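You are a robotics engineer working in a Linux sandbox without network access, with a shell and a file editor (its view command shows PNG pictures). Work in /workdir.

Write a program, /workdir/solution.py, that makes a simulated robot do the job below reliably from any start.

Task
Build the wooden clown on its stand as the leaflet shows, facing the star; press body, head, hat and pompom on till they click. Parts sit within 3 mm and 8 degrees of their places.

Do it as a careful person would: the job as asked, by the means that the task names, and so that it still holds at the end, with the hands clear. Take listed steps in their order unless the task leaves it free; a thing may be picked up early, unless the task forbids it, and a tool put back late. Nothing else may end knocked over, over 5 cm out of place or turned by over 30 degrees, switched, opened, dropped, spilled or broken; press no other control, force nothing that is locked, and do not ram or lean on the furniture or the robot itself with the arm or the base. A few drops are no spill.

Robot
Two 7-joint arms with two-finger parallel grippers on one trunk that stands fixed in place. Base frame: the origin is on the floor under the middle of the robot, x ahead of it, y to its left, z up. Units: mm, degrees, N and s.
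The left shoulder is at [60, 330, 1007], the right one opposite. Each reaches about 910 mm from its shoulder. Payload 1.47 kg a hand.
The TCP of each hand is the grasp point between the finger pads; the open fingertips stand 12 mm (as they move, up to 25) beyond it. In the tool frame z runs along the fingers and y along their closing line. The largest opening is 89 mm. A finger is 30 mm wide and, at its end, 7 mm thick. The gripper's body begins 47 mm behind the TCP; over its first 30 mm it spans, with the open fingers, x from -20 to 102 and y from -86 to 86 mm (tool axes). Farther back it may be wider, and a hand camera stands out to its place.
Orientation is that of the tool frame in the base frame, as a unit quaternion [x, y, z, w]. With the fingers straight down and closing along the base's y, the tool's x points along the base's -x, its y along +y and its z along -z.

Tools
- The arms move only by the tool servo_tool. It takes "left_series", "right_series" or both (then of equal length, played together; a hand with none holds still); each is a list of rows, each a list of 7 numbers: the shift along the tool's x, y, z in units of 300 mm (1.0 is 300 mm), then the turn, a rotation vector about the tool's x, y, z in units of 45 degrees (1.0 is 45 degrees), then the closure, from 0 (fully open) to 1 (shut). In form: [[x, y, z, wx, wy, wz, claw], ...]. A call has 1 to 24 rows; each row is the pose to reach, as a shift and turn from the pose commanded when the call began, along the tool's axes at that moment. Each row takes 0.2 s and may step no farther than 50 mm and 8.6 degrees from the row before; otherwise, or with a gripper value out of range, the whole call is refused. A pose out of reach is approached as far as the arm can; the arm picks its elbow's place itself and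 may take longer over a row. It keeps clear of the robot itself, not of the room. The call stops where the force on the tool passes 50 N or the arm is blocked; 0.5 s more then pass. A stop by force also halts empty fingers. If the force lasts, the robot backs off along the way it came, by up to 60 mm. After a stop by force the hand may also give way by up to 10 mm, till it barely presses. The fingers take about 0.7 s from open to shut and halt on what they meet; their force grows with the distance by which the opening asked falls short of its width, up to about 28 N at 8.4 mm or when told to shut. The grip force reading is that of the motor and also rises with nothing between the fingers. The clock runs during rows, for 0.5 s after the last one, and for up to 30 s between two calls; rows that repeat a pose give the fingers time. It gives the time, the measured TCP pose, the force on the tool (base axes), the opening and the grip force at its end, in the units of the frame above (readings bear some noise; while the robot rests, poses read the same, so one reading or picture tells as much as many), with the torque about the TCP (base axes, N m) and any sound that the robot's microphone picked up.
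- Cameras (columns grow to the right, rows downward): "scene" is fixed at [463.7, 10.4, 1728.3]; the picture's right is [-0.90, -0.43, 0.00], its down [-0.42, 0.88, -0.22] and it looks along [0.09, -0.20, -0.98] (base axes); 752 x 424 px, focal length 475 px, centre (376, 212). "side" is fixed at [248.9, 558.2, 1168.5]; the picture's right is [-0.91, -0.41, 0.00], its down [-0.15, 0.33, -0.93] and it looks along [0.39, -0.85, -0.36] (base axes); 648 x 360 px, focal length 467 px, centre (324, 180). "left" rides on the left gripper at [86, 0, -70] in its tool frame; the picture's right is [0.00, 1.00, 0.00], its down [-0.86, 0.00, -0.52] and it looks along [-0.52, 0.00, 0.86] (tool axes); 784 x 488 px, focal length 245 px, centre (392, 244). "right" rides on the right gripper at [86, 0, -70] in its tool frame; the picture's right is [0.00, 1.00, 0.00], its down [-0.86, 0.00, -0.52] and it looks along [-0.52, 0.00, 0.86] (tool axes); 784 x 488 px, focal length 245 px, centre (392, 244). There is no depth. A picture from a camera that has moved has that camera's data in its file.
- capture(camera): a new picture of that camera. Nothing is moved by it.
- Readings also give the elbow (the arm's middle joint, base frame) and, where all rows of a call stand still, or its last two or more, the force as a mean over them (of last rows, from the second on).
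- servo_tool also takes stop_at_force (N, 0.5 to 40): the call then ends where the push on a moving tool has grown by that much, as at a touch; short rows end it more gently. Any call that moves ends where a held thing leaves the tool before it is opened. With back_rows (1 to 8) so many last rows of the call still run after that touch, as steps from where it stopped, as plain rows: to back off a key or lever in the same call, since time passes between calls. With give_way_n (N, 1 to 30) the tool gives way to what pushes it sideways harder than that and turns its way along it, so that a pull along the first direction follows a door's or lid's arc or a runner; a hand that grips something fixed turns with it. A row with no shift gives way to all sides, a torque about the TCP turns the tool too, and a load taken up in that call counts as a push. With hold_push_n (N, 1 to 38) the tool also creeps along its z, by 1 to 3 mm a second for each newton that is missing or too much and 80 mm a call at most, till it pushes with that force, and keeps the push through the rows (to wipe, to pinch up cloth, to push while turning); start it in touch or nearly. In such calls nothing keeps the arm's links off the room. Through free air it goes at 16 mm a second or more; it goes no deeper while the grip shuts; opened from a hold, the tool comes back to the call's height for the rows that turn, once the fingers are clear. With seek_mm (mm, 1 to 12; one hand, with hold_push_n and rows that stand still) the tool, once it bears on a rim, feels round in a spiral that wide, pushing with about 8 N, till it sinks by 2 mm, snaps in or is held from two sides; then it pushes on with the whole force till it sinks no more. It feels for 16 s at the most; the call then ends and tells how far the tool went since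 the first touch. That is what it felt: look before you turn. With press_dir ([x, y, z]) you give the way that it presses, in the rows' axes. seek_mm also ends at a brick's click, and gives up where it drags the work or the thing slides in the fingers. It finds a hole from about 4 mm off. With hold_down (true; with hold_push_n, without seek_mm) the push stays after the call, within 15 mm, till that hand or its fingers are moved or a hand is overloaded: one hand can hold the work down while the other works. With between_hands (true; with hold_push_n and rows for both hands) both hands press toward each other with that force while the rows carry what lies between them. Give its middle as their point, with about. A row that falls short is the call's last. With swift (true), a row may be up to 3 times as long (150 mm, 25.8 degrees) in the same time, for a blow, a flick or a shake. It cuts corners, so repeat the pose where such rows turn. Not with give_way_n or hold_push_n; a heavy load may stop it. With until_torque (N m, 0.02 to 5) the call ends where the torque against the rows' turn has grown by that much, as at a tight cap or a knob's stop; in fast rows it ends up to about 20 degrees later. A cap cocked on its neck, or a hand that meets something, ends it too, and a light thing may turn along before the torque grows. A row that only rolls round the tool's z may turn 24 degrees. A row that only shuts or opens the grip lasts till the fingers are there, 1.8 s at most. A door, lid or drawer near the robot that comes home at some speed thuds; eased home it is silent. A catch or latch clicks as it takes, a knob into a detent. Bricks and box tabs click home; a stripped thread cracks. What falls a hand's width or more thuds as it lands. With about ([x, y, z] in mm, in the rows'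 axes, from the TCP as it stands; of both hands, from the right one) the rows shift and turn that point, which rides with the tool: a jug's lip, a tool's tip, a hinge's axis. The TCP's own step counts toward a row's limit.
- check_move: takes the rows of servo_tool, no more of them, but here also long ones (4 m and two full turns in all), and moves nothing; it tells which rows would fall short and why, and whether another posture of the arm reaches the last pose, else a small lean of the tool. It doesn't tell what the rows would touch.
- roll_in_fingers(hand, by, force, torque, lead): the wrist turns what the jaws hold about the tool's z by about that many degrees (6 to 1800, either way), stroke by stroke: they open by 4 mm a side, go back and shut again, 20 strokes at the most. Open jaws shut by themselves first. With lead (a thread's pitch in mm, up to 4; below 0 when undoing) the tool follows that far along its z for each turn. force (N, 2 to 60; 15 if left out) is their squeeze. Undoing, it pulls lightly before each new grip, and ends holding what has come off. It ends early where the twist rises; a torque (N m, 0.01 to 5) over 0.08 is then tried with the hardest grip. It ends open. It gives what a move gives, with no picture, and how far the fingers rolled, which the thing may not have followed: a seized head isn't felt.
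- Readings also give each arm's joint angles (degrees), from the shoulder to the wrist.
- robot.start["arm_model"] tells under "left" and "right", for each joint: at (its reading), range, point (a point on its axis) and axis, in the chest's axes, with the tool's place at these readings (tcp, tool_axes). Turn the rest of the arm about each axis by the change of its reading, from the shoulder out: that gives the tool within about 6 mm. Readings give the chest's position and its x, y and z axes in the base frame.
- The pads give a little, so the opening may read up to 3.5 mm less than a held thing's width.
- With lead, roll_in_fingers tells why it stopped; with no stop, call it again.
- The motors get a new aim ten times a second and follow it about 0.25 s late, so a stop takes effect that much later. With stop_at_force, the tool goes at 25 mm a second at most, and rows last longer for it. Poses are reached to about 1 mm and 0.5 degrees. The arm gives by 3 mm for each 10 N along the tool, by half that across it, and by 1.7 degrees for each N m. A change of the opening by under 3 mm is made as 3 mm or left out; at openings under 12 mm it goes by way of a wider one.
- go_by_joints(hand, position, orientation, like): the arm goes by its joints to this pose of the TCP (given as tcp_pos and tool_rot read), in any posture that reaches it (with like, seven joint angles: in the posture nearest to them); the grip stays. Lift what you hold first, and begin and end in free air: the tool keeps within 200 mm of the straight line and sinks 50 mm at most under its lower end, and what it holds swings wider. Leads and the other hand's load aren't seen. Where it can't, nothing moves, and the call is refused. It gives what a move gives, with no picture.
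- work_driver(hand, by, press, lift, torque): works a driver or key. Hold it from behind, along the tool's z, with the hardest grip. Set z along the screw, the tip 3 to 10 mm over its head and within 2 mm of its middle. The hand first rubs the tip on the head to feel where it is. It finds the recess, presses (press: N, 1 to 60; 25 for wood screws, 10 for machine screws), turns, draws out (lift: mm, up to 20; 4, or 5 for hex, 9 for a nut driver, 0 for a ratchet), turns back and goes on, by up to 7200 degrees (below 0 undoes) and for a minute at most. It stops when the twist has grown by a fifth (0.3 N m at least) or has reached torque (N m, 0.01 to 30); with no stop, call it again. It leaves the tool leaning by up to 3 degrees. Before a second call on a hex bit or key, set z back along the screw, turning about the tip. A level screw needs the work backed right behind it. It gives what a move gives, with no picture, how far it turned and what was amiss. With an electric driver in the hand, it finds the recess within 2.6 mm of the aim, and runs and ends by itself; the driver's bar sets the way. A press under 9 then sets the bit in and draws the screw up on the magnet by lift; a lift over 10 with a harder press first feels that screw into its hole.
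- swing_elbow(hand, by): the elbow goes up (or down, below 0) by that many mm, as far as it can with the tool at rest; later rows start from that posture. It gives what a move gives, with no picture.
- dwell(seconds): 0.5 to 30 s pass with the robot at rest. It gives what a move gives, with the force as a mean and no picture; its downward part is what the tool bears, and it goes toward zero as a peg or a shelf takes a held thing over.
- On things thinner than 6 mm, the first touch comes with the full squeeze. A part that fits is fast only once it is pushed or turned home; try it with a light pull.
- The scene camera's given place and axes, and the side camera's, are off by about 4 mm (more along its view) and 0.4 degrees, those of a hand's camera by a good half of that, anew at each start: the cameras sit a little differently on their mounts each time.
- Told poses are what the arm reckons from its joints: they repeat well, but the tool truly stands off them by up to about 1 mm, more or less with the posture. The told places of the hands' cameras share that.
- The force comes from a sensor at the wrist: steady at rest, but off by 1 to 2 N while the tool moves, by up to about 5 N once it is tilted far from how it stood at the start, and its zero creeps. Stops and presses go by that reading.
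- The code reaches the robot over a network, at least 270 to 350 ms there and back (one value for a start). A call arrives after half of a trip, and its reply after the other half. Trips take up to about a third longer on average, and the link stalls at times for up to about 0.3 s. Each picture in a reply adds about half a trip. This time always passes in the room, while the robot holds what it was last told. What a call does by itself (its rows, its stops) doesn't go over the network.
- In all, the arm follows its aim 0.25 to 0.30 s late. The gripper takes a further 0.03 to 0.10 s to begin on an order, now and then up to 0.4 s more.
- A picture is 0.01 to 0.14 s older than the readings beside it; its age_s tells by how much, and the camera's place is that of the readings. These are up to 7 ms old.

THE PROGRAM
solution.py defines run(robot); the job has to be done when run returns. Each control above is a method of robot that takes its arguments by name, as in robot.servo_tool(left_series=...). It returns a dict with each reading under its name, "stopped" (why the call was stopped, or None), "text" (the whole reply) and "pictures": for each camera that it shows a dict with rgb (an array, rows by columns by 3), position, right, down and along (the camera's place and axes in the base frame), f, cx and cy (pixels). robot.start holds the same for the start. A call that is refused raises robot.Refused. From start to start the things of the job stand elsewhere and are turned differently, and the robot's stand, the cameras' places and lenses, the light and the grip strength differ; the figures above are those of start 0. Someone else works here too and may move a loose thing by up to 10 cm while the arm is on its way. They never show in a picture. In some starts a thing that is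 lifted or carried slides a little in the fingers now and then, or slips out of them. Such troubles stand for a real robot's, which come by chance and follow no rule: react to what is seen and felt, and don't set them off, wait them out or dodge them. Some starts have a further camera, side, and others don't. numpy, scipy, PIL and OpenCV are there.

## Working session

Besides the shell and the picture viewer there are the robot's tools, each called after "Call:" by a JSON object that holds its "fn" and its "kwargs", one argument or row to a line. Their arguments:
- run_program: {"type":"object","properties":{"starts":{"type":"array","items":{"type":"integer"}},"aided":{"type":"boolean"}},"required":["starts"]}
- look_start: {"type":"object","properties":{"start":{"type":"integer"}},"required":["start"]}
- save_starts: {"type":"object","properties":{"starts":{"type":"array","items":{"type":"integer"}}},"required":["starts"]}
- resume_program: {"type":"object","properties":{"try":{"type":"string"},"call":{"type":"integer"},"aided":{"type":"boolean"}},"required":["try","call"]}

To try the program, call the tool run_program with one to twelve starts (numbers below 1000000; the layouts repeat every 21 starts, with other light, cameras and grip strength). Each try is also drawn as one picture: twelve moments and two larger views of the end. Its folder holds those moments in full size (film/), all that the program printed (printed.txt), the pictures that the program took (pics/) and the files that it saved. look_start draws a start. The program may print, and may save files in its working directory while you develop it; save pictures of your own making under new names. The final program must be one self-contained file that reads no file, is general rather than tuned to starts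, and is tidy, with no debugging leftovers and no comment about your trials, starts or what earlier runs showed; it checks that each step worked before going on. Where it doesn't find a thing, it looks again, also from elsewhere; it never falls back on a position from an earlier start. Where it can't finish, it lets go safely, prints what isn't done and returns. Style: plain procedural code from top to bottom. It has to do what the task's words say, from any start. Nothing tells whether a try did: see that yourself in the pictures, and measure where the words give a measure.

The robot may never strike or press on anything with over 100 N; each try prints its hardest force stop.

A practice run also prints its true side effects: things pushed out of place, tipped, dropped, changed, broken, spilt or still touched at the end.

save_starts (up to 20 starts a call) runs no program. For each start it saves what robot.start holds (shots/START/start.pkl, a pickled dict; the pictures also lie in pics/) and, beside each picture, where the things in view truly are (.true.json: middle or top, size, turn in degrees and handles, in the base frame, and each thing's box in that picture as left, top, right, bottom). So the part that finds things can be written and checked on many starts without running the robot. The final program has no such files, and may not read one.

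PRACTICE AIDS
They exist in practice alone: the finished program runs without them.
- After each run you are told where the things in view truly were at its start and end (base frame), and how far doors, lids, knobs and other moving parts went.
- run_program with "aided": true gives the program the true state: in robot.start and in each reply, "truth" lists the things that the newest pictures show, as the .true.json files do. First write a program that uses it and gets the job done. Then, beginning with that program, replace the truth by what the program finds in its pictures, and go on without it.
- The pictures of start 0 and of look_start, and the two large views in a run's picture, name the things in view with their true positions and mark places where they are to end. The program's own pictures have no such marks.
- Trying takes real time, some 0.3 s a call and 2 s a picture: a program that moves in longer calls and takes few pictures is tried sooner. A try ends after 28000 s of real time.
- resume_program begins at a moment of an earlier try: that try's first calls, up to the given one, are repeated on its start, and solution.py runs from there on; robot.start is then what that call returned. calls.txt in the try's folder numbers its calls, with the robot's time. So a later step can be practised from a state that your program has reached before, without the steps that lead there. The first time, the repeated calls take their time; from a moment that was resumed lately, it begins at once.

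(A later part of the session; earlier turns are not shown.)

```bash
cd /workdir; cat src/b_shapes.py src/b_shapes2.py src/b_shapes3.py
```

```text
# ---------------------------------------------------------------- shapes

TABLE, WHITE, DARK, RED, BLUE, YELLOW, WOOD, GREEN = range(8)
HOLE = ()
MODELS = {}
CORES = dict(frill=[(12.9, 0), (12.9, 8)], ruff=[(26.5, 0), (26.5, 8)], hair=[(22, 0), (22, 8)],
             pompom=[(6.5, 0), (8.5, 3), (8.5, 11), (3, 16)])     # what is firm in the pleated and the fuzzy parts


def solid(colours, corners, weight=1.0, rough=0.25):
    """A convex piece of a model.  Its outline, true to about rough mm, counts in a fit with some weight."""
    corners = np.asarray(corners, float)
    hull = ConvexHull(corners)
    middle = (corners.min(0) + corners.max(0)) / 2
    return dict(colours=colours, corners=corners, weight=weight, rough=rough, faces=corners[hull.simplices],
                normals=hull.equations[:, :3], planes=np.unique(hull.equations.round(5), axis=0),
                middle=middle, radius=length(corners - middle).max())


def lathe(colours, rings, at=(0, 0, 0), axis='z', weight=1.0, rough=0.25, depth=1.0, boxy=2.0):
    """A turned piece from (radius, height) rings; depth and boxy flatten and square its section."""
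    count = 32 if colours and WOOD not in colours else 16
    angles = np.arange(count) * 2 * np.pi / count
    section = np.stack([np.cos(angles), np.sin(angles)], 1)
    section = np.sign(section) * np.abs(section) ** (2 / boxy) * [1, depth]
    corners = np.concatenate([np.c_[section * r, np.full(count, z)] for r, z in rings])
    order = {'z': [0, 1, 2], 'x': [2, 0, 1], 'y': [1, 2, 0]}[axis]
    return solid(colours, corners[:, order] + at, weight, rough)


def ball(colours, radius, at, stretch=1.0, **looks):
    angles = np.radians(np.linspace(-80, 80, 7))
    return lathe(colours, [(radius * np.cos(a), stretch * radius * np.sin(a)) for a in angles], at, **looks)


def peg(radius, low, high, at=(0, 0, 0)):
    """A wooden pin with a chamfered end at high."""
    chamfer = np.sign(high - low)
    return lathe((WOOD,), [(radius, low), (radius, high - chamfer), (radius - 1, high)], at, weight=2.0)


def hole(radius, at, weight=2.0):
    return lathe(HOLE, [(radius, -0.15), (radius, 0.15)], at, weight=weight)


def block(colours, low, high, weight=1.0):
    """A piece between two rectangles, each given as (x0, x1, y0, y1, z)."""
    return solid(colours, [(x, y, s[4]) for s in (low, high) for x in s[:2] for y in s[2:4]], weight)


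def bands(rings, cuts):
    """Blue and yellow stripes that meet at some of the rings."""
    return [lathe(((BLUE,), (YELLOW,))[i % 2], rings[low:high + 1], weight=0.7)
            for i, (low, high) in enumerate(zip(cuts, cuts[1:]))]
def part_pieces():
    """Every part has its origin where it is seated, z up and its front towards -y."""
    return dict(
        stand=[block((DARK,), (-55.7, 55.7, -41.7, 41.7, 0), (-55.7, 55.7, -41.7, 41.7, 13.8), 0.5),
               peg(3, 13.8, 73.1, (-15, 0, 0)), peg(3, 13.8, 73.1, (15, 0, 0)),
               lathe((YELLOW,), [(5.5, 13.8), (5.5, 13.8 + 0.3)], (0, -32.7, 0), rough=1.2),
               hole(2.7, (41.9, 28.1, 13.8), 0.5)],
        rack=[block((WOOD,), (-99.1, 99.1, -21.6, 21.6, 0), (-99.1, 99.1, -21.6, 21.6, 16.1))],
        shoe=[lathe((RED,), [(9.7, 0), (10.1, 3), (10.3, 9), (9.2, 12.3)]),
              lathe((RED,), [(8.9, 0), (10.8, 3), (11.2, 6), (10.3, 9), (6.5, 11.5), (3, 12.4)],
                    (0, -19, 0), depth=1),
              block((RED,), (-8.5, 8.5, -19, 0, 0), (-8.5, 8.5, -19, 0, 8.9)),
              hole(3.3, (0, 0, 12.3)), hole(3.3, (0, 0, 0))],
        frill=[lathe((WHITE, BLUE), [(4, 0), (13.2, 1.3), (13.2, 8 - 1.3), (4, 8)], rough=1.0),
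               hole(3.2, (0, 0, 8), 4.0), hole(3.2, (0, 0, 0), 4.0)],
        bead=bands([(8.3, 0), (10.8, 3.2), (12.2, 6.9), (12.7, 10.1), (12.8, 13.8), (12.3, 17),
                    (11.1, 20.6), (9.2, 23.6)], range(8)) + [hole(3.2, (0, 0, z)) for z in (0, 23.6)],
        body=[lathe((BLUE,), [(23.4, 0), (27.7, 3), (29.1, 10), (29.3, 18), (28.5, 29), (25.8, 39), (24.6, 39.9)],
                    depth=0.64, boxy=2.6),
              lathe((BLUE,), [(8.4, 39.9), (8.4, 52.8)]), peg(4, 52.8, 74.9)]
        + [ball((YELLOW,), 3.6, (0, y, z), rough=0.7) for y, z in ((-19.5, 11), (-19, 22), (-17.5, 33))]
        + [hole(3.4, (x, 0, 0)) for x in (-15, 15)] + [hole(3.1, (x, 0, 39.9)) for x in (-19, 19)],
        arm=[ball((YELLOW,), 7.8, (0, 0, 8)),
             lathe((YELLOW,), [(5.3, 5), (6.4, 12), (7.2, 20), (5.9, 30.1)], (0, 0, 8), 'x'),
             lathe((WHITE,), [(6.7, 30.1), (6.7, 32.8)], (0, 0, 8), 'x', rough=0.45),
             ball((WHITE,), 5.4, (39, 0, 8), 1.3, axis='x'), ball((WHITE,), 2.1, (37.1, 0, 14.5)),
             peg(3, 1, -9.1)],
        ruff=[lathe((WHITE, BLUE), [(4, 0), (26.5, 1.2), (26.5, 8 - 1.2), (4, 8)], rough=1.0),
              hole(4.3, (0, 0, 8), 4.0), hole(4.3, (0, 0, 0), 4.0)],
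        head=[lathe((WHITE,), [(12.3, 0), (16.1, 3), (19.9, 7.5), (22.4, 13), (23.3, 18), (23.3, 22), (22.5, 26),
                               (20.5, 31), (16.9, 36), (11.8, 39.9)]),
              ball((RED,), 4.4, (0, -24.4, 16.8), weight=2.0), peg(2.9, 39.9, 58.7), hole(4.5, (0, 0, 0))],
        hair=[lathe((RED,), [(23.1, 0), (26.3, 2), (26.7, 5), (26.1, 7.5), (4, 7.9)], rough=1.2),
              hole(3.4, (0, 0, 8), 5.0), hole(3.4, (0, 0, 0), 5.0)],
        hat=bands([(14.5, 0), (14.6, 3), (14.5, 7.6), (12.2, 12.4), (10.2, 16.7), (7.8, 21.4), (5.6, 25.9)],
                  (0, 2, 3, 4, 5, 6)) + [peg(2.5, 25.9, 32.3), hole(3.1, (0, 0, 0))],
        pompom=[lathe((WHITE, DARK), [(6, 0), (8.5, 3), (9.2, 7.5), (8.5, 12), (6.2, 15), (2, 17.2)], rough=0.6),
                hole(2.5, (0, 0, 0))],
        balloon=[lathe((GREEN,), [(3, 81.5), (7.4, 86), (11.5, 93), (13.4, 100), (12.4, 107), (8.6, 112.5), (3, 115)]),
                 peg(2.4, 81.5, 0)])
def surface(pieces, spacing):
    """Points over the outside of some pieces, with their normals and the index of their piece."""
    rng = np.random.default_rng(0)
    found = []
    for index, piece in enumerate(pieces):
        faces = piece['faces']
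        areas = length(np.cross(faces[:, 1] - faces[:, 0], faces[:, 2] - faces[:, 0])) / 2
        count = int(np.ceil(areas.sum() / spacing ** 2))
        face = np.searchsorted(np.cumsum(areas), (np.arange(count) + 0.5) / count * areas.sum())
        points = (rng.dirichlet([1, 1, 1], count)[:, :, None] * faces[face]).sum(1)
        normals = piece['normals'][face]
        outside = distance_to(pieces[:index] + pieces[index + 1:], points + 0.1 * normals) > 0
        found.append((points[outside], normals[outside], np.full(outside.sum(), index)))
    return [np.concatenate(column) for column in zip(*found)]


def distance_to(pieces, points):
    """How far points (... x 3) are from the nearest piece, at least; below zero inside."""
    nearest = np.full(points.shape[:-1], np.inf, np.float32)
    flat = points.reshape(-1, 3).T.astype(np.float32)
    for piece in pieces:
        planes = piece['planes'].astype(np.float32)
        nearest = np.minimum(nearest, (planes[:, :3] @ flat + planes[:, 3:]).max(0).reshape(nearest.shape))
    return nearest


def thin_out(points, spacing):
    """The indices of one point in each cell of a grid."""
    cells = np.floor(points / spacing).astype(np.int64) @ [1, 1 << 20, 1 << 40]
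    return np.unique(cells, return_index=True)[1]


def resting_turns(hull, centre):
    """Orientations in which a body with this hull and centre of mass comes to rest on a table."""
    rng = np.random.default_rng(0)
    downs = unit(rng.normal(size=(200, 3)))
    for spread in np.geomspace(0.1, 0.005, 30):
        tries = unit(downs[:, None] + spread * rng.normal(size=(1, 12, 3)) * (np.arange(12) > 0)[:, None])
        downs = tries[np.arange(len(downs)), (tries @ (hull - centre).T).max(2).argmin(1)]
    return from_vector(unit(np.cross(downs, -UP)) * angle_between(downs, -UP)[:, None])


def build_models():
    for kind, pieces in part_pieces().items():
        points, normals, owner = surface(pieces, 0.8)
        core = [piece for piece in pieces if piece['colours'] and piece['rough'] < 0.5]
        core += [lathe((WHITE,), CORES[kind])] if kind in CORES else []
        corners, skin = np.concatenate([piece['corners'] for piece in core]), surface(core, 0.8)[0]
        middle, hull = skin.mean(0), corners[ConvexHull(corners).vertices]
        probes, weights = [], []
        for index, piece in enumerate(pieces):
            own = np.random.default_rng(0).permutation(np.flatnonzero(owner == index))
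            if len(own):
                chosen = own[thin_out(points[own] / (len(own) ** 0.33 * 0.8) + 0.5 * normals[own], 1)]
                probes += list(chosen)
                weights += [len(own) ** 0.6 / len(chosen)] * len(chosen)
        MODELS[kind] = dict(pieces=pieces, middle=middle, radius=length(corners - middle).max(), hull=hull,
                            core=core, points=skin[thin_out(skin, 2.2)], rests=resting_turns(hull, middle),
                            probes=points[probes], normals=normals[probes], weights=np.array(weights) / sum(weights),
                            colours=np.array([(*pieces[i]['colours'], DARK)[0] for i in owner[probes]]))
        MODELS[kind]['box'] = (corners.min(0) + corners.max(0)) / 2  # DEV


def fingertip(opening):
    """How far the fingertips stand beyond the TCP; they swing forward as they shut."""
    return np.sqrt(55 ** 2 - (np.asarray(opening) / 2 - 9) ** 2) - 30.04


def hand_pieces(opening):
    """The gripper in the tool frame: the pads first, then the rest of the fingers, body and camera."""
    opening = round(float(opening) * 2) / 2
    if ('hand', opening) not in MODELS:
        y, z = opening / 2, fingertip(opening)
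        finger = [((-15.2, 15.2, y, y + 6.8, z), (-15.5, 15.5, y, y + 7.2, z - 38)),
                  ((-10, 10, y + 6, y + 13.5, z - 11), (-11, 11, y + 2, y + 17, z - 40)),
                  ((-13, 13, y + 1, y + 18, z - 38), (-13, 13, y + 6, y + 34, z - 62)),
                  ((-8, 8, y + 18, y + 42, z - 56), (-8, 8, 30, y + 36, -100)),
                  ((-13, 13, y + 4, y + 18, z - 48), (-13, 13, 12, 28, -76))]
        pieces = [solid((DARK,), block(HOLE, *ends)['corners'] * [1, side, 1]) for ends in finger for side in (1, -1)]
        MODELS['hand', opening] = pieces + [
            block((WHITE,), (-19, 19, -42, 42, -47), (-38, 38, -52, 52, -110)),
            block((WHITE,), (-38, 38, -52, 52, -110), (-42, 42, -42, 42, -160)),
            block((DARK,), (-55, -25, -16, 16, -78), (-55, -25, -16, 16, -125)),
            block((DARK,), (72, 104, -16, 16, -62), (76, 116, -16, 16, -100)),
            block((DARK,), (76, 100, -7, 7, -88), (30, 52, -7, 7, -140))]
    return MODELS['hand', opening]
```

```bash
cd /workdir; cat src/c_vision.py
```

```text
# ---------------------------------------------------------------- pictures and colours

CAMERA_MOUNT = frame((85.6, 0, -70.4), turn('YZ', -31, 90))
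MOUNT_DOUBT = np.repeat([2.5, 0.2], 3)
PLACE_DOUBT = 0.3      # how far a hand may be off its told place, from one posture to the next
ARM_DOUBT = 0.8        # and how far the whole arm may be
FINGER_EDGES = np.array([[(-12, 44.45, 11), (12, 44.45, 11)], [(-14.2, 44.5, -20), (-14.2, 44.5, 8)],
                         [(14.7, 47.5, 11.3), (14.7, 50.5, 11.3)], [(16, 51.1, 9), (16, 51.45, -1)]])
OWN_BODY_ROW = 412     # below this row a hand camera sees its own gripper
COLOUR_LINES = {       # ends of a line in (log red/green, log blue/green) relative to the table, and its width
    TABLE: ((0.0, 0.0), (0.015, -0.015), 0.035), WHITE: ((0.10, -0.05), (0.14, -0.09), 0.04),
    DARK: ((0.08, -0.02), (0.13, -0.07), 0.05), RED: ((0.65, -0.05), (2.4, 0.0), 0.18),
    BLUE: ((-0.22, 0.24), (-1.3, 0.6), 0.11), YELLOW: ((0.2, -0.8), (0.3, -1.9), 0.12),
    WOOD: ((0.25, -0.28), (0.42, -0.62), 0.07), GREEN: ((-0.5, -0.13), (-1.6, -0.25), 0.11)}


def build_colour_table():
    """For every balanced colour, in 64 steps a channel, how likely each colour class is."""
    levels = np.log((np.arange(64) * 4 + 2 + 6.0) / 134)
    red, green, blue = (axis.ravel() for axis in np.meshgrid(levels, levels, levels, indexing='ij'))
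    chroma, light = np.stack([red - green, blue - green], 1), (red + green + blue) / 3
    grain = 0.022 * np.exp(-light)
    likely = np.zeros((len(light), len(COLOUR_LINES)))
    for colour, (start, end, width) in COLOUR_LINES.items():
        line = np.subtract(end, start)
        along = np.clip((chroma - start) @ line / (line @ line), 0, 1)
        off = length(chroma - start - along[:, None] * line) / np.hypot(width, grain)
        likely[:, colour] = (1 + off ** 2 / 6) ** -4
    likely[:, TABLE] /= (1 + np.exp(-(light + 1.1) / 0.1)) * (1 + np.exp((light - 0.3) / 0.04))
    likely[:, WHITE] /= 1 + np.exp(-(light + 0.5) / 0.1)
    likely[:, DARK] /= 1 + np.exp((light + 0.25) / 0.06)
    MODELS['colours'] = (likely / (likely.sum(1, keepdims=True) + 0.003)).astype(np.float32)


def colour_index(rgb):
    steps = np.clip(rgb * 0.25, 0, 63).astype(np.int32)
    return (steps[..., 0] << 12) + (steps[..., 1] << 6) + steps[..., 2]


def project(picture, points):
    """Pixels and depths of points (... x 3) in the base frame."""
    local = (points - picture['pose'][:3, 3]) @ picture['pose'][:3, :3]
    depth = np.maximum(local[..., 2], 1.0)
    return local[..., :2] / depth[..., None] * picture['f'] + picture['centre'], depth


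def rays(picture, pixels):
    """The directions of pixels, scaled to unit depth."""
    flat = (pixels - picture['centre']) / picture['f']
    return np.concatenate([flat, np.ones(flat.shape[:-1] + (1,))], -1) @ picture['pose'][:3, :3].T


def within(picture, pixels, border=1):
    size = np.array([picture['raw'].shape[1], OWN_BODY_ROW if picture['hand'] else picture['raw'].shape[0]])
    return ((pixels >= border) & (pixels < size - border)).all(-1)


def index_at(picture, points):
    """The colours that a picture shows at these points, and whether it shows the points at all."""
    pixels, _ = project(picture, points)
    seen = within(picture, pixels)
    column, row = np.where(seen, pixels[..., 0], 0).astype(int), np.where(seen, pixels[..., 1], 0).astype(int)
    return picture['index'][row, column], seen & picture['clear'][row, column]


def table_colour(pictures):
    """The median colour of what lies low in front of the robot, which is mostly table."""
    x, y = np.meshgrid(np.arange(520, 820, 4.0), np.arange(-450, 200, 4.0))
    spots = np.stack([x.ravel(), y.ravel(), np.full(x.size, ROOM['top'])], 1)
    samples = []
    for picture in pictures:
        pixels = project(picture, spots)[0]
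        pixels = pixels[within(picture, pixels)].astype(int)
        samples.append(cv2.blur(picture['raw'], (3, 3))[pixels[:, 1], pixels[:, 0]] + 1.0)
    samples = np.concatenate(samples)
    return np.median(samples / samples[:, 1:2], 0) * np.median(samples[:, 1])


def develop(picture, table):
    """Balances a picture on the table's colour, and marks the pixels that the hands leave clear."""
    picture['rgb'] = picture['raw'] * (128 / table).astype(np.float32)
    picture['index'] = colour_index(cv2.GaussianBlur(picture['rgb'], (0, 0), 0.7))
    picture['clear'] = uncovered(picture, picture['hands'])


def uncovered(picture, bodies):
    """The pixels in which none of some bodies shows; bodies are (pieces, pose) pairs."""
    covered = np.zeros(picture['raw'].shape[:2], np.uint8)
    for pieces, pose in bodies:
        for piece in pieces:
            pixels, depth = project(picture, apply(pose, piece['corners']))
            if (depth > 5).all():
                cv2.fillConvexPoly(covered, cv2.convexHull(pixels.astype(np.int32)), 1)
    return cv2.dilate(covered, np.ones((3, 3))) == 0


# ---------------------------------------------------------------- fitting models to outlines

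def first_hits(origin, directions, bodies):
    """For each ray the depth of the first piece met, and that piece."""
    depth, met = np.full(len(directions), np.inf), np.full(len(directions), None, object)
    axis = unit(unit(directions).mean(0))
    cone = np.arccos(np.clip((unit(directions) @ axis).min(), -1, 1))
    for pieces, pose in bodies:
        start, way = (origin - pose[:3, 3]) @ pose[:3, :3], directions @ pose[:3, :3]
        offsets = np.array([piece['middle'] for piece in pieces]) - start
        ranges = length(offsets)
        spans = np.arcsin(np.minimum(1, np.array([piece['radius'] for piece in pieces]) / ranges))
        spans[spans > 1.57] = np.pi
        for i in np.flatnonzero(np.radians(angle_between(offsets, axis @ pose[:3, :3])) < cone + spans):
            near = np.flatnonzero(unit(way) @ offsets[i] >= np.cos(spans[i]) * ranges[i])
            planes = pieces[i]['planes']
            slope = way[near] @ planes[:, :3].T + 1e-12
            cross = -(planes[:, :3] @ start + planes[:, 3]) / slope
            enter = np.where(slope < 0, cross, -np.inf).max(1)
            hit = (enter < np.where(slope > 0, cross, np.inf).min(1)) & (enter > 5) & (enter < depth[near])
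            depth[near[hit]], met[near[hit]] = enter[hit], pieces[i]
    return depth, met


def outline(picture, pieces, pose, others, spacing=2.0):
    """The visible stretches of a model's outline at which the colour changes."""
    rows = []
    for piece in pieces:
        pixels, depth = project(picture, apply(pose, piece['corners']))
        if depth.min() < 20 or not piece['weight']:
            continue
        ring = cv2.convexHull(pixels.astype(np.float32), returnPoints=False)[:, 0]
        following = np.roll(ring, -1)
        sides = pixels[following] - pixels[ring]
        run = np.r_[0, np.cumsum(length(sides))]
        count = int(np.clip(run[-1] / spacing, 10, 90))
        marks = (np.arange(count) + 0.5) / count * run[-1]
        side = np.searchsorted(run, marks) - 1
        share = (marks - run[side]) / length(sides)[side]
        a, b = ring[side], following[side]
        share = share * depth[a] / (share * depth[a] + (1 - share) * depth[b])
        points = piece['corners'][a] + share[:, None] * (piece['corners'][b] - piece['corners'][a])
        rows.append((points, unit(sides[side])[:, ::-1] * [1, -1], np.full(count, piece, object),
                     np.c_[a, b, share],  # DEV
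                     ))
    if not rows:
        return None
    points, normals, owner = (np.concatenate([row[i] for row in rows]) for i in range(3))
    pixels, depth = project(picture, apply(pose, points))
    probes = np.concatenate([pixels - 0.5 * normals, pixels + 1.2 * normals])
    reach, met = first_hits(picture['pose'][:3, 3], rays(picture, probes), [(pieces, pose)] + others)
    count = len(points)
    good = within(picture, pixels, 4)
    for i in np.flatnonzero(good):
        beyond = met[count + i]
        hidden = reach[count + i] < depth[i] - 4
        alike = beyond is not None and set(beyond['colours']) & set(owner[i]['colours'])
        good[i] = met[i] is owner[i] and not hidden and not alike
    if good.sum() < 3:
        return None
    colours = np.zeros((good.sum(), len(COLOUR_LINES)), np.float32)
    for i, piece in enumerate(owner[good]):
        colours[i, list(piece['colours'])] = 1
    rough = np.array([piece['rough'] for piece in owner[good]])
    return dict(points=points[good], normals=normals[good], pixels=pixels[good], colours=colours, pose=pose,
                fuzzy=rough > 0.5, coarse=np.hypot(1, rough * picture['f'] / depth[good]),
                owner=owner[good], between=np.concatenate([row[3] for row in rows])[good],  # DEV
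                weights=np.array([piece['weight'] for piece in owner[good]]))


def find_edges(picture, line, reach):
    """For each point of an outline: how many coarse pixels out the picture's edge lies, and how well it fits."""
    steps = np.arange(-reach - 3, reach + 3.1, 0.5)
    outward = line['normals'] * line['coarse'][:, None]
    profile = 0
    for side in (-0.8, 0, 0.8):
        spots = (line['pixels'] + side * outward[:, ::-1] * [1, -1] - 0.5)[:, None] + outward[:, None] * steps[:, None]
        profile = profile + cv2.remap(picture['rgb'], spots.astype(np.float32), None, cv2.INTER_LINEAR,
                                      borderMode=cv2.BORDER_REPLICATE) / 3
    own = (MODELS['colours'][colour_index(profile)] * line['colours'][:, None]).sum(2)
    middle = np.arange(6, len(steps) - 6)
    drop = sum(own[:, middle - k] - own[:, middle + k] for k in (2, 3, 4, 5)) / 4
    drop[line['colours'].sum(1) == 0] = 0.7
    profile[line['fuzzy']] = 25 * own[line['fuzzy'], :, None]
    slope = length(profile[:, 4:] + profile[:, 3:-1] - profile[:, 1:-3] - profile[:, :-4]) / 3
    before, peak, after = (slope[:, middle - 2 + k] for k in (-1, 0, 1))
    fitness = (peak >= before) * (peak > after) * peak / (peak + 12) * (0.1 + np.clip(drop, 0, 0.9))
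    best = (fitness * np.exp(-0.5 * (steps[middle] / reach) ** 2)).argmax(1)
    pick = np.arange(len(best)), best
    fraction = 0.5 * (before[pick] - after[pick]) / np.minimum(before[pick] - 2 * peak[pick] + after[pick], -1e-6)
    return steps[middle][best] + 0.5 * np.clip(fraction, -1, 1), fitness[pick]


def bodies_in(picture, things):
    return picture['hands'] + [(MODELS[thing['kind']]['pieces'], thing['pose']) for thing in things]


def finger_outline(picture):
    """The straight edges that a camera sees of its own open fingers."""
    shares = np.linspace(0, 1, 10)[:, None]
    points = np.concatenate([start + shares * (end - start) for start, end in FINGER_EDGES])
    ways = np.repeat(unit(FINGER_EDGES[:, 1] - FINGER_EDGES[:, 0]), len(shares), 0)
    points, ways = np.r_[points, points * [1, -1, 1]], np.r_[ways, ways * [-1, 1, -1]]
    tool = picture['told'] @ invert(CAMERA_MOUNT)
    pixels = project(picture, apply(tool, points))[0]
    normals = unit(project(picture, apply(tool, points + ways))[0] - pixels)[:, ::-1] * [1, -1]
    return dict(points=points, normals=normals, pixels=pixels, weights=np.full(len(points), 0.5),
                colours=np.eye(len(COLOUR_LINES))[[DARK] * len(points)], pose=tool,
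                fuzzy=np.zeros(len(points), bool), coarse=np.ones(len(points)))


def edge_slopes(picture, line):
    """An outline's points in the base frame, and how far each moves outward in the picture per mm."""
    points = apply(line['pose'], line['points'])
    flat = (line['pixels'] - picture['centre']) / picture['f']
    local = np.c_[line['normals'], -(line['normals'] * flat).sum(1)]
    scale = picture['f'] / project(picture, points)[1] / line['coarse']
    return points, local @ picture['pose'][:3, :3].T * scale[:, None]


def fit(pictures, things, leeways, around=(), reaches=(6, 4, 3, 2, 2), anchor=None, calibrate=False):
    """Moves the things' poses until their outlines lie on the edges in the pictures.

    A leeway is (axes, shifts, turns): how far a thing may well be from where it is thought to be,
    along and about those axes.  Each picture may have been taken a little off its told place; the
    poses come out as the anchor hand reckons them.  When calibrating, the cameras' mounts are
    fitted too.  Each thing gets its 'support', the share of its outline that was found.
    """
    first = [thing['pose'].copy() for thing in things]
    slip_at, mount_at = 6 * len(things), 6 * len(things) + 3 * len(pictures)
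    size = mount_at + 12
    prior = np.zeros((size, size))
    for t, (axes, shifts, turns) in enumerate(leeways):
        prior[6 * t:, 6 * t:][:3, :3] = axes / np.square(shifts) @ axes.T
        prior[6 * t:, 6 * t:][3:6, 3:6] = axes / np.square(turns) @ axes.T
    shared = np.array([[a['hand'] == b['hand'] != anchor for a in pictures] for b in pictures]) * ARM_DOUBT ** 2
    shared = shared + np.eye(len(pictures)) * PLACE_DOUBT ** 2
    prior[slip_at:mount_at, slip_at:mount_at] = np.kron(np.linalg.inv(shared), np.eye(3))
    prior[mount_at:, mount_at:] = np.diag(np.tile(MOUNT_DOUBT, 2) ** -2)
    slips = np.zeros((len(pictures), 3))
    for reach in reaches:
        blocks = []
        for p, picture in enumerate(pictures):
            picture['pose'] = picture['told'] @ ARMS[picture['hand']]['mount']
            for t, thing in list(enumerate(things)) + [(-1, None)] * calibrate:
                view = picture if thing is None else dict(picture, pose=shifted(picture['pose'], slips[p]))
                if thing is None:
                    line = finger_outline(view)
                else:
                    others = bodies_in(view, [other for other in [*things, *around] if other is not thing])
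                    line = outline(view, MODELS[thing['kind']]['pieces'], thing['pose'], others)
                if line is None:
                    continue
                points, push = edge_slopes(view, line)
                slopes = np.zeros((len(points), size))
                if thing is not None:
                    slopes[:, 6 * t:][:, :6] = np.c_[push, np.radians(np.cross(points - centre_of(thing), push))]
                    slopes[:, slip_at + 3 * p:][:, :3] = -push
                if calibrate:
                    axes, lever = view['pose'][:3, :3], points - view['pose'][:3, 3]
                    slopes[:, mount_at + 6 * HANDS.index(view['hand']):][:, :6] = -np.c_[
                        push @ axes, np.radians(np.cross(lever, push) @ axes)]
                blocks.append((slopes, *find_edges(view, line, reach), line['weights'], np.full(len(points), t)))
                if 'record' in DEV: DEV['record'].append((reach, view, thing, line, push, blocks[-1]))  # DEV
        if not blocks:
            for thing in things:
                thing['support'] = 0.0
            return
        slopes, offset, fitness, weights, owner = (np.concatenate(column) for column in zip(*blocks))
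        drift = [np.r_[centre_of(thing) - centre_of(dict(thing, pose=start)),
                       to_vector(thing['pose'][:3, :3] @ start[:3, :3].T)] for thing, start in zip(things, first)]
        mounts = [np.r_[ARMS[hand]['mount'][:3, 3], to_vector(ARMS[hand]['mount'][:3, :3])] for hand in HANDS]
        drift = np.concatenate(drift + [slips.ravel()] + mounts)
        step = np.zeros(size)
        for _ in range(4):
            trust = weights * fitness / (1 + ((offset - slopes @ step) / (0.3 * reach)) ** 2)
            weighted = slopes.T * trust
            step = np.linalg.solve(weighted @ slopes + prior, weighted @ offset - prior @ drift)
        if 'record' in DEV: DEV['system'] = (weighted @ slopes + prior, prior @ drift, trust)  # DEV
        slips += step[slip_at:mount_at].reshape(-1, 3)
        for hand, change in zip(HANDS, step[mount_at:].reshape(2, 6) * calibrate):
            ARMS[hand]['mount'] = ARMS[hand]['mount'] @ frame(change[:3], from_vector(change[3:]))
        found = np.minimum(fitness / 0.3, 1) * (np.abs(offset - slopes @ step) < 1.3)
        spread = np.linalg.inv(weighted @ slopes + prior)  # DEV
        DEV['slips'], DEV['mount_spread'], DEV['rms'] = slips, np.sqrt(np.diag(spread))[mount_at:], np.sqrt((trust * (offset - slopes @ step) ** 2).sum() / trust.sum())  # DEV
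        for t, thing in enumerate(things):
            thing['pose'] = nudged(thing['kind'], thing['pose'], step[6 * t:6 * t + 6])
            thing['support'] = found[owner == t].sum() / ((owner == t).sum() + 5)
            thing['spread'] = np.sqrt(np.diag(spread)[6 * t:6 * t + 6])  # DEV
    for picture in pictures:
        picture['pose'] = picture['told'] @ ARMS[picture['hand']]['mount']


def centre_of(thing):
    return apply(thing['pose'], MODELS[thing['kind']]['middle'][None])[..., 0, :]


def nudged(kind, poses, steps):
    """Poses shifted by steps[..., :3] and turned about the part's middle by steps[..., 3:]."""
    middle = MODELS[kind]['middle']
    rotation = from_vector(steps[..., 3:]) @ poses[..., :3, :3]
    return frame(poses[..., :3, :3] @ middle + poses[..., :3, 3] + steps[..., :3] - rotation @ middle, rotation)
```

```bash
cd /workdir; cat src/c_vision2.py src/e_survey.py
```

```text
# ---------------------------------------------------------------- finding things

SEARCH_ORDER = ('rack', 'stand', 'balloon', 'body', 'head', 'ruff', 'hair', 'hat', 'shoe', 'shoe', 'arm', 'arm',
                'bead', 'bead', 'frill', 'frill', 'pompom')
LYING = ('body', 'head', 'arm')
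MAIN_COLOURS = dict(rack=[WOOD], stand=[DARK], balloon=[GREEN], body=[BLUE], head=[WHITE], ruff=[WHITE], hair=[RED],
                    hat=[BLUE, YELLOW, WOOD], shoe=[RED], arm=[YELLOW], bead=[BLUE, YELLOW, WOOD], frill=[WHITE], pompom=[WHITE, DARK])


def likeness(pictures, kind, poses):
    """How well a part at each of these poses agrees with the colours in and round its image."""
    model = MODELS[kind]
    points = apply(poses, model['probes']).astype(np.float32)
    normals = (model['normals'] @ np.swapaxes(poses[:, :3, :3], 1, 2)).astype(np.float32)
    main = MODELS['colours'][:, MAIN_COLOURS[kind]].sum(1)
    inner, inner_count, outer, outer_count = 0, 0.05, 0, 0.05
    for picture in pictures:
        facing = (unit(picture['pose'][:3, 3] - points) * normals).sum(-1)
        index, seen = index_at(picture, points)
        weight = seen * np.maximum(facing, 0) * model['weights']
        agreement = MODELS['colours'][index, model['colours']]
        if len(MAIN_COLOURS[kind]) > 1:
            agreement = 0.4 * agreement + 0.6 * main[index]
        inner = inner + (weight * (agreement - 0.7 * MODELS['colours'][index, TABLE])).sum(1)
        inner_count = inner_count + weight.sum(1)
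        index, seen = index_at(picture, points + (3 + 4 * (kind in ('stand', 'rack'))) * normals)
        weight = seen * (np.abs(facing) < 0.3) * model['weights']
        outer = outer + (weight * (main[index] - 0.5 * MODELS['colours'][index, TABLE])).sum(1)
        outer_count = outer_count + weight.sum(1)
    middles = apply(poses, model['middle'][None])[:, 0]
    on_table = (middles[:, 0] > ROOM['front'] - 10) & (room_gap(middles + 30 * UP) > 0)
    return np.where(on_table, inner / inner_count - 0.5 * outer / outer_count, -1)


def set_on_table(kind, rotations, middles, lifts=0.0):
    """Poses with these rotations, the part's middle over these spots and its lowest point on the table."""
    model = MODELS[kind]
    positions = middles - rotations @ model['middle']
    positions[..., 2] = ROOM['top'] + lifts - (rotations[..., 2, :] @ model['hull'].T).min(-1)
    return frame(positions, rotations)


def likely_spots(pictures, kind, height, near, reach):
    """Places over the table where the pictures agree on a part's main colours."""
    spots = np.mgrid[ROOM['front']:ROOM['leaflet'] - 8:4, ROOM['wall']:280:4, height:height + 1].reshape(3, -1).T
    spots = spots[length(spots[:, :2] - near[:2]) < reach]
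    votes, views = np.zeros(len(spots)), 0.7
    for picture in pictures:
        index, seen = index_at(picture, spots)
        votes, views = votes + seen * MODELS['colours'][index][:, MAIN_COLOURS[kind]].sum(1), views + seen
    votes, found = votes / views, []
    while len(votes) and votes.max() > 0.2 and len(found) < 40:
        around = length(spots - spots[votes.argmax()])
        close = around < MODELS[kind]['radius']
        found.append(np.average(spots[close], 0, votes[close] ** 3))
        votes[(length(spots - found[-1]) < 0.8 * MODELS[kind]['radius']) | (around < 6)] = 0
    return found


def scatter(kind, spot, rests, count):
    """Rotations and middles of a part resting anyhow near a spot."""
    return (turn('Z', RNG.uniform(0, 360, count)) @ rests[RNG.integers(len(rests), size=count)],
            spot + RNG.normal(0, 0.15 * MODELS[kind]['radius'], (count, 3)))


def anneal(pictures, kind, spot, rests, leaning):
    """The pose near a spot that best agrees with the pictures: one of rest, unless the part may be leaning."""
    model = MODELS[kind]
    count = 150 if len(rests) > 1 else 80
    rotations, middles = scatter(kind, spot, rests, count)
    lifts = np.full(count, 2.0 * (kind == 'balloon'))
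    for scale in np.geomspace(1, 0.1, 12 if len(rests) > 1 else 8):
        poses = set_on_table(kind, rotations, middles, lifts)
        scores = likeness(pictures, kind, poses)
        best = np.argsort(-scores)[np.arange(count) % max(2, int(count * 0.2 * scale))]
        fresh = np.arange(count) >= 2
        free = (RNG.random(count) < 0.4) * fresh * leaning
        swings = RNG.normal(0, 20 * scale, (count, 3)) * np.c_[free, free, fresh]
        swings[:, 2] += 180 * fresh * (RNG.random(count) < 0.1)
        rotations = from_vector(swings * [1, 1, 0]) @ turn('Z', swings[:, 2]) @ rotations[best]
        middles = middles[best] + RNG.normal(0, (2 + 0.12 * model['radius']) * scale, (count, 3)) * fresh[:, None]
        lifts = np.maximum(0, lifts[best] + RNG.normal(0, 4 * scale, count) * free)
    return poses[scores.argmax()], scores.max()


def refine(pictures, thing, around, reaches=(6, 4, 3, 2, 2), anchor=None):
    """Fits a loose thing to the pictures and scores it; one that stands on the table is kept straight."""
    pose = thing['pose']
    standing = abs(pose[2, 2]) > 0.9999 and apply(pose, MODELS[thing['kind']]['hull'])[:, 2].min() < ROOM['top'] + 1
    leeway = ((5, 5, 0.2), (0.05, 0.05, 15)) if standing else ((5, 5, 2), (10, 10, 15))
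    fit(pictures, [thing], [(np.eye(3), *leeway)], around, reaches, anchor)
    thing['score'] = likeness(pictures, thing['kind'], thing['pose'][None])[0] + thing['support']
    return thing


def best_spin(pictures, thing, around, rests):
    """Tries turns about a thing's middle that mainly move its small features, and keeps the best fit."""
    kind, angles = thing['kind'], np.arange(0, 360, 8.0)
    for _ in range(2 if len(rests) > 1 else int(kind in ('stand', 'shoe'))):
        axes = thing['pose'][:3, :3]
        spins = [turn('Z', [180]) @ axes]
        if len(rests) > 1:
            spins += [axes @ turn(axis, angles) @ turn('Y', flip) for axis in 'XZ' for flip in (0, 180)]
            spins += [scatter(kind, 0, rests, 500)[0]]
        spins = np.concatenate(spins)
        spins = spins[angle_between(spins[:, :, 1], axes[:, 1]) > 15]
        poses = frame(centre_of(thing) - spins @ MODELS[kind]['middle'], spins)
        rival = refine(pictures, dict(kind=kind, pose=poses[likeness(pictures, kind, poses).argmax()]), around)
        if rival['score'] < thing['score']:
            break
        thing = rival
    return thing


def look_for(pictures, kind, around, near=np.zeros(3), reach=np.inf, tumbled=False):
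    """The best find of a kind of part among things already known, or None."""
    model = MODELS[kind]
    views = [dict(picture, clear=uncovered(picture, bodies_in(picture, around))) for picture in pictures]
    rests = model['rests'] if tumbled or kind in LYING else np.eye(3)[None]
    main = model['probes'][np.isin(model['colours'], MAIN_COLOURS[kind])]
    height = np.percentile(apply(set_on_table(kind, rests, np.zeros(3)), main)[..., 2], 60)
    seeds, finds = [], []
    for spot in likely_spots(views, kind, height, near, reach):
        close = sorted((view for view in views if within(view, project(view, spot)[0], 15)),
                       key=lambda view: project(view, spot)[1])[:7]
        if close:
            seeds.append((likeness(close, kind, set_on_table(kind, *scatter(kind, spot, rests, 30))).max(), spot, close))
    seeds.sort(key=lambda seed: -seed[0])
    leaning = tumbled or kind in ('arm', 'balloon')
    candidates = [(*anneal(close, kind, spot, rests, leaning), close) for _, spot, close in seeds[:5]]
    candidates.sort(key=lambda candidate: -candidate[1])
    for pose, score, close in candidates[:4]:
        if score < max(0.15, candidates[0][1] - 0.3):
            break
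        thing = refine(close, dict(kind=kind, pose=pose), around)
        finds.append(best_spin(close, thing, around, rests) if thing['support'] > 0.3 else thing)
    for thing in finds: log('  candidate', kind, centre_of(thing), 'tilt %.0f score %.2f support %.2f' % (angle_between(thing['pose'][:3, 2], UP), thing['score'], thing['support']))  # DEV
    return max(finds, key=lambda thing: thing['score'], default=None)
# ---------------------------------------------------------------- survey

SURVEY_VIEWS = {       # TCP, azimuth, tilt and roll: varied enough to calibrate the cameras
    'right': [((560, -340, 905), 0, 25, 0), ((620, -300, 905), 0, 8, -75), ((710, -330, 905), -5, 40, 0),
              ((620, -190, 905), 5, 68, 0), ((700, -120, 905), 18, 35, 0), ((580, -170, 905), 0, 8, 75)],
    'left': [((560, 190, 905), -5, 25, 0), ((620, 150, 905), -10, 8, -75), ((710, 160, 905), -10, 40, 0),
             ((610, 40, 905), -15, 68, 0), ((700, -10, 905), -25, 35, 0), ((570, 20, 905), -20, 8, 75)]}
PARKING = {'right': frame((500, -300, 1060), aim(5, 25)), 'left': frame((500, 320, 1060), aim(0, 25))}


def park(hand):
    goal = inverse(hand, PARKING[hand])[0][0]
    if np.abs(ARMS[hand]['joints'] - goal).max() > 15:
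        travel(hand, goal)


def measure_room(pictures):
    """Finds the table's front edge, the wall at its right and the foot of the leaflets."""
    xs, ys = np.arange(400, 1000, 4.0), np.arange(-800, 200, 4.0)
    spots = np.stack(np.broadcast_arrays(xs[:, None], ys, ROOM['top']), -1)
    table = np.zeros(spots.shape[:2], np.uint8)
    for picture in pictures:
        index, seen = index_at(picture, spots)
        plain = seen & (MODELS['colours'][index, TABLE] > 0.7)
        table |= cv2.morphologyEx(plain.astype(np.uint8), cv2.MORPH_OPEN, np.ones((4, 4)))
    count, labels, sizes, _ = cv2.connectedComponentsWithStats(table)
    if count < 2:
        return
    table = labels == 1 + sizes[1:, cv2.CC_STAT_AREA].argmax()
    wide = np.flatnonzero(table.sum(0) > 25)
    if len(wide) < 60:
        return
    ROOM['wall'] = ys[wide[0]] - 2
    ROOM['front'] = np.median(xs[table[:, wide].argmax(0)]) - 8
    ROOM['leaflet'] = np.percentile(xs[::-1][table[::-1, wide[25:]].argmax(0)], 20) - 6


def vantages(hand, target, ideal, spread=1.0, count=500):
    """Tool poses and postures from which a hand's camera looks at a spot, roughly along an ideal direction."""
    ways = unit(unit(ideal) + RNG.normal(0, 0.22 * spread, (count, 3)))
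    sights = unit(np.c_[RNG.uniform(-0.35, 0.35, count), RNG.uniform(-0.45, 0.05, count), np.ones(count)])
    squared = from_vector(unit(np.cross(sights, UP)) * angle_between(sights, UP)[:, None])
    axes = aim(heading(ways), angle_between(ways, -UP), RNG.uniform(-180, 180, count)) @ squared
    poses = frame(target - ways * RNG.uniform(105, 150 + 50 * spread, (count, 1)), axes) @ invert(CAMERA_MOUNT)
    poses = poses[room_gap(apply(poses, hand_points(FULL_OPENING)[::25])).min(1) > 12]
    joints, reached = inverse(hand, poses)
    return poses[reached], joints[reached]


def watch(hand, target, ideal, things=(), other_joints=None):
    """Takes a hand to a free place from which it sees a spot and some things well."""
    obstacles = all_obstacles()
    for spread in (1.0, 2.5):
        poses, joints = vantages(hand, target, ideal, spread)
        eyes = (poses @ CAMERA_MOUNT)[:, :3, 3]
        costs = (angle_between(target - eyes, ideal) / 25 + length(target - eyes) / 60
                 + np.abs(joints - ARMS[hand]['joints']).max(1) / 120 + strain(joints))
        for i in np.argsort(costs)[:60]:
            if min(free_gaps(hand, joints[i][None], obstacles, posture)[0] for posture in (None, other_joints)) > 18:
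                try:
                    return travel(hand, joints[i])
                except NoWay:
                    continue
    raise NoWay('the %s hand finds no place to look from' % hand)


def survey(start):
    """Looks the table over with both hands; calibrates their cameras and measures the room."""
    unknown = np.mgrid[490:850:25, -600:400:25, 860:861].reshape(3, -1).T
    ROOM.update(top=740.0, front=490.0, wall=-480.0, leaflet=845.0, clutter=unknown)
    scene = picture_from(start['pictures']['scene'])
    develop(scene, table_colour([scene]))
    measure_room([scene])
    log('room', [float(ROOM[k]) for k in ('front', 'wall', 'leaflet')])  # DEV
    pictures = []
    for hand in HANDS[::-1]:
        park(hand)
    for hand in HANDS:
        for position, azimuth, tilt, roll in SURVEY_VIEWS[hand]:
            position = np.maximum(position, (0, ROOM['wall'] + 175, 0))
            joints, reached = inverse(hand, frame(position, aim(azimuth, tilt, roll)))
            if reached[0] and free_gaps(hand, joints, ROOM['clutter'])[0] > 10:
                travel(hand, joints[0])
                take_readings(LINK['robot'].dwell(seconds=0.5))
                pictures.append(snapshot(hand))
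            else: log('skipped view', hand, position, reached, joints, free_gaps(hand, joints, ROOM['clutter']))  # DEV
        park(hand)
        ARMS[hand]['table'] = table_colour([picture for picture in pictures if picture['hand'] == hand])
    for picture in pictures:
        develop(picture, ARMS[picture['hand']]['table'])
    fit(pictures, [], [], reaches=(16, 10, 6, 3, 2), calibrate=True)
    measure_room(pictures)
    log('room', [float(ROOM[k]) for k in ('front', 'wall', 'leaflet')])  # DEV
    return pictures
```

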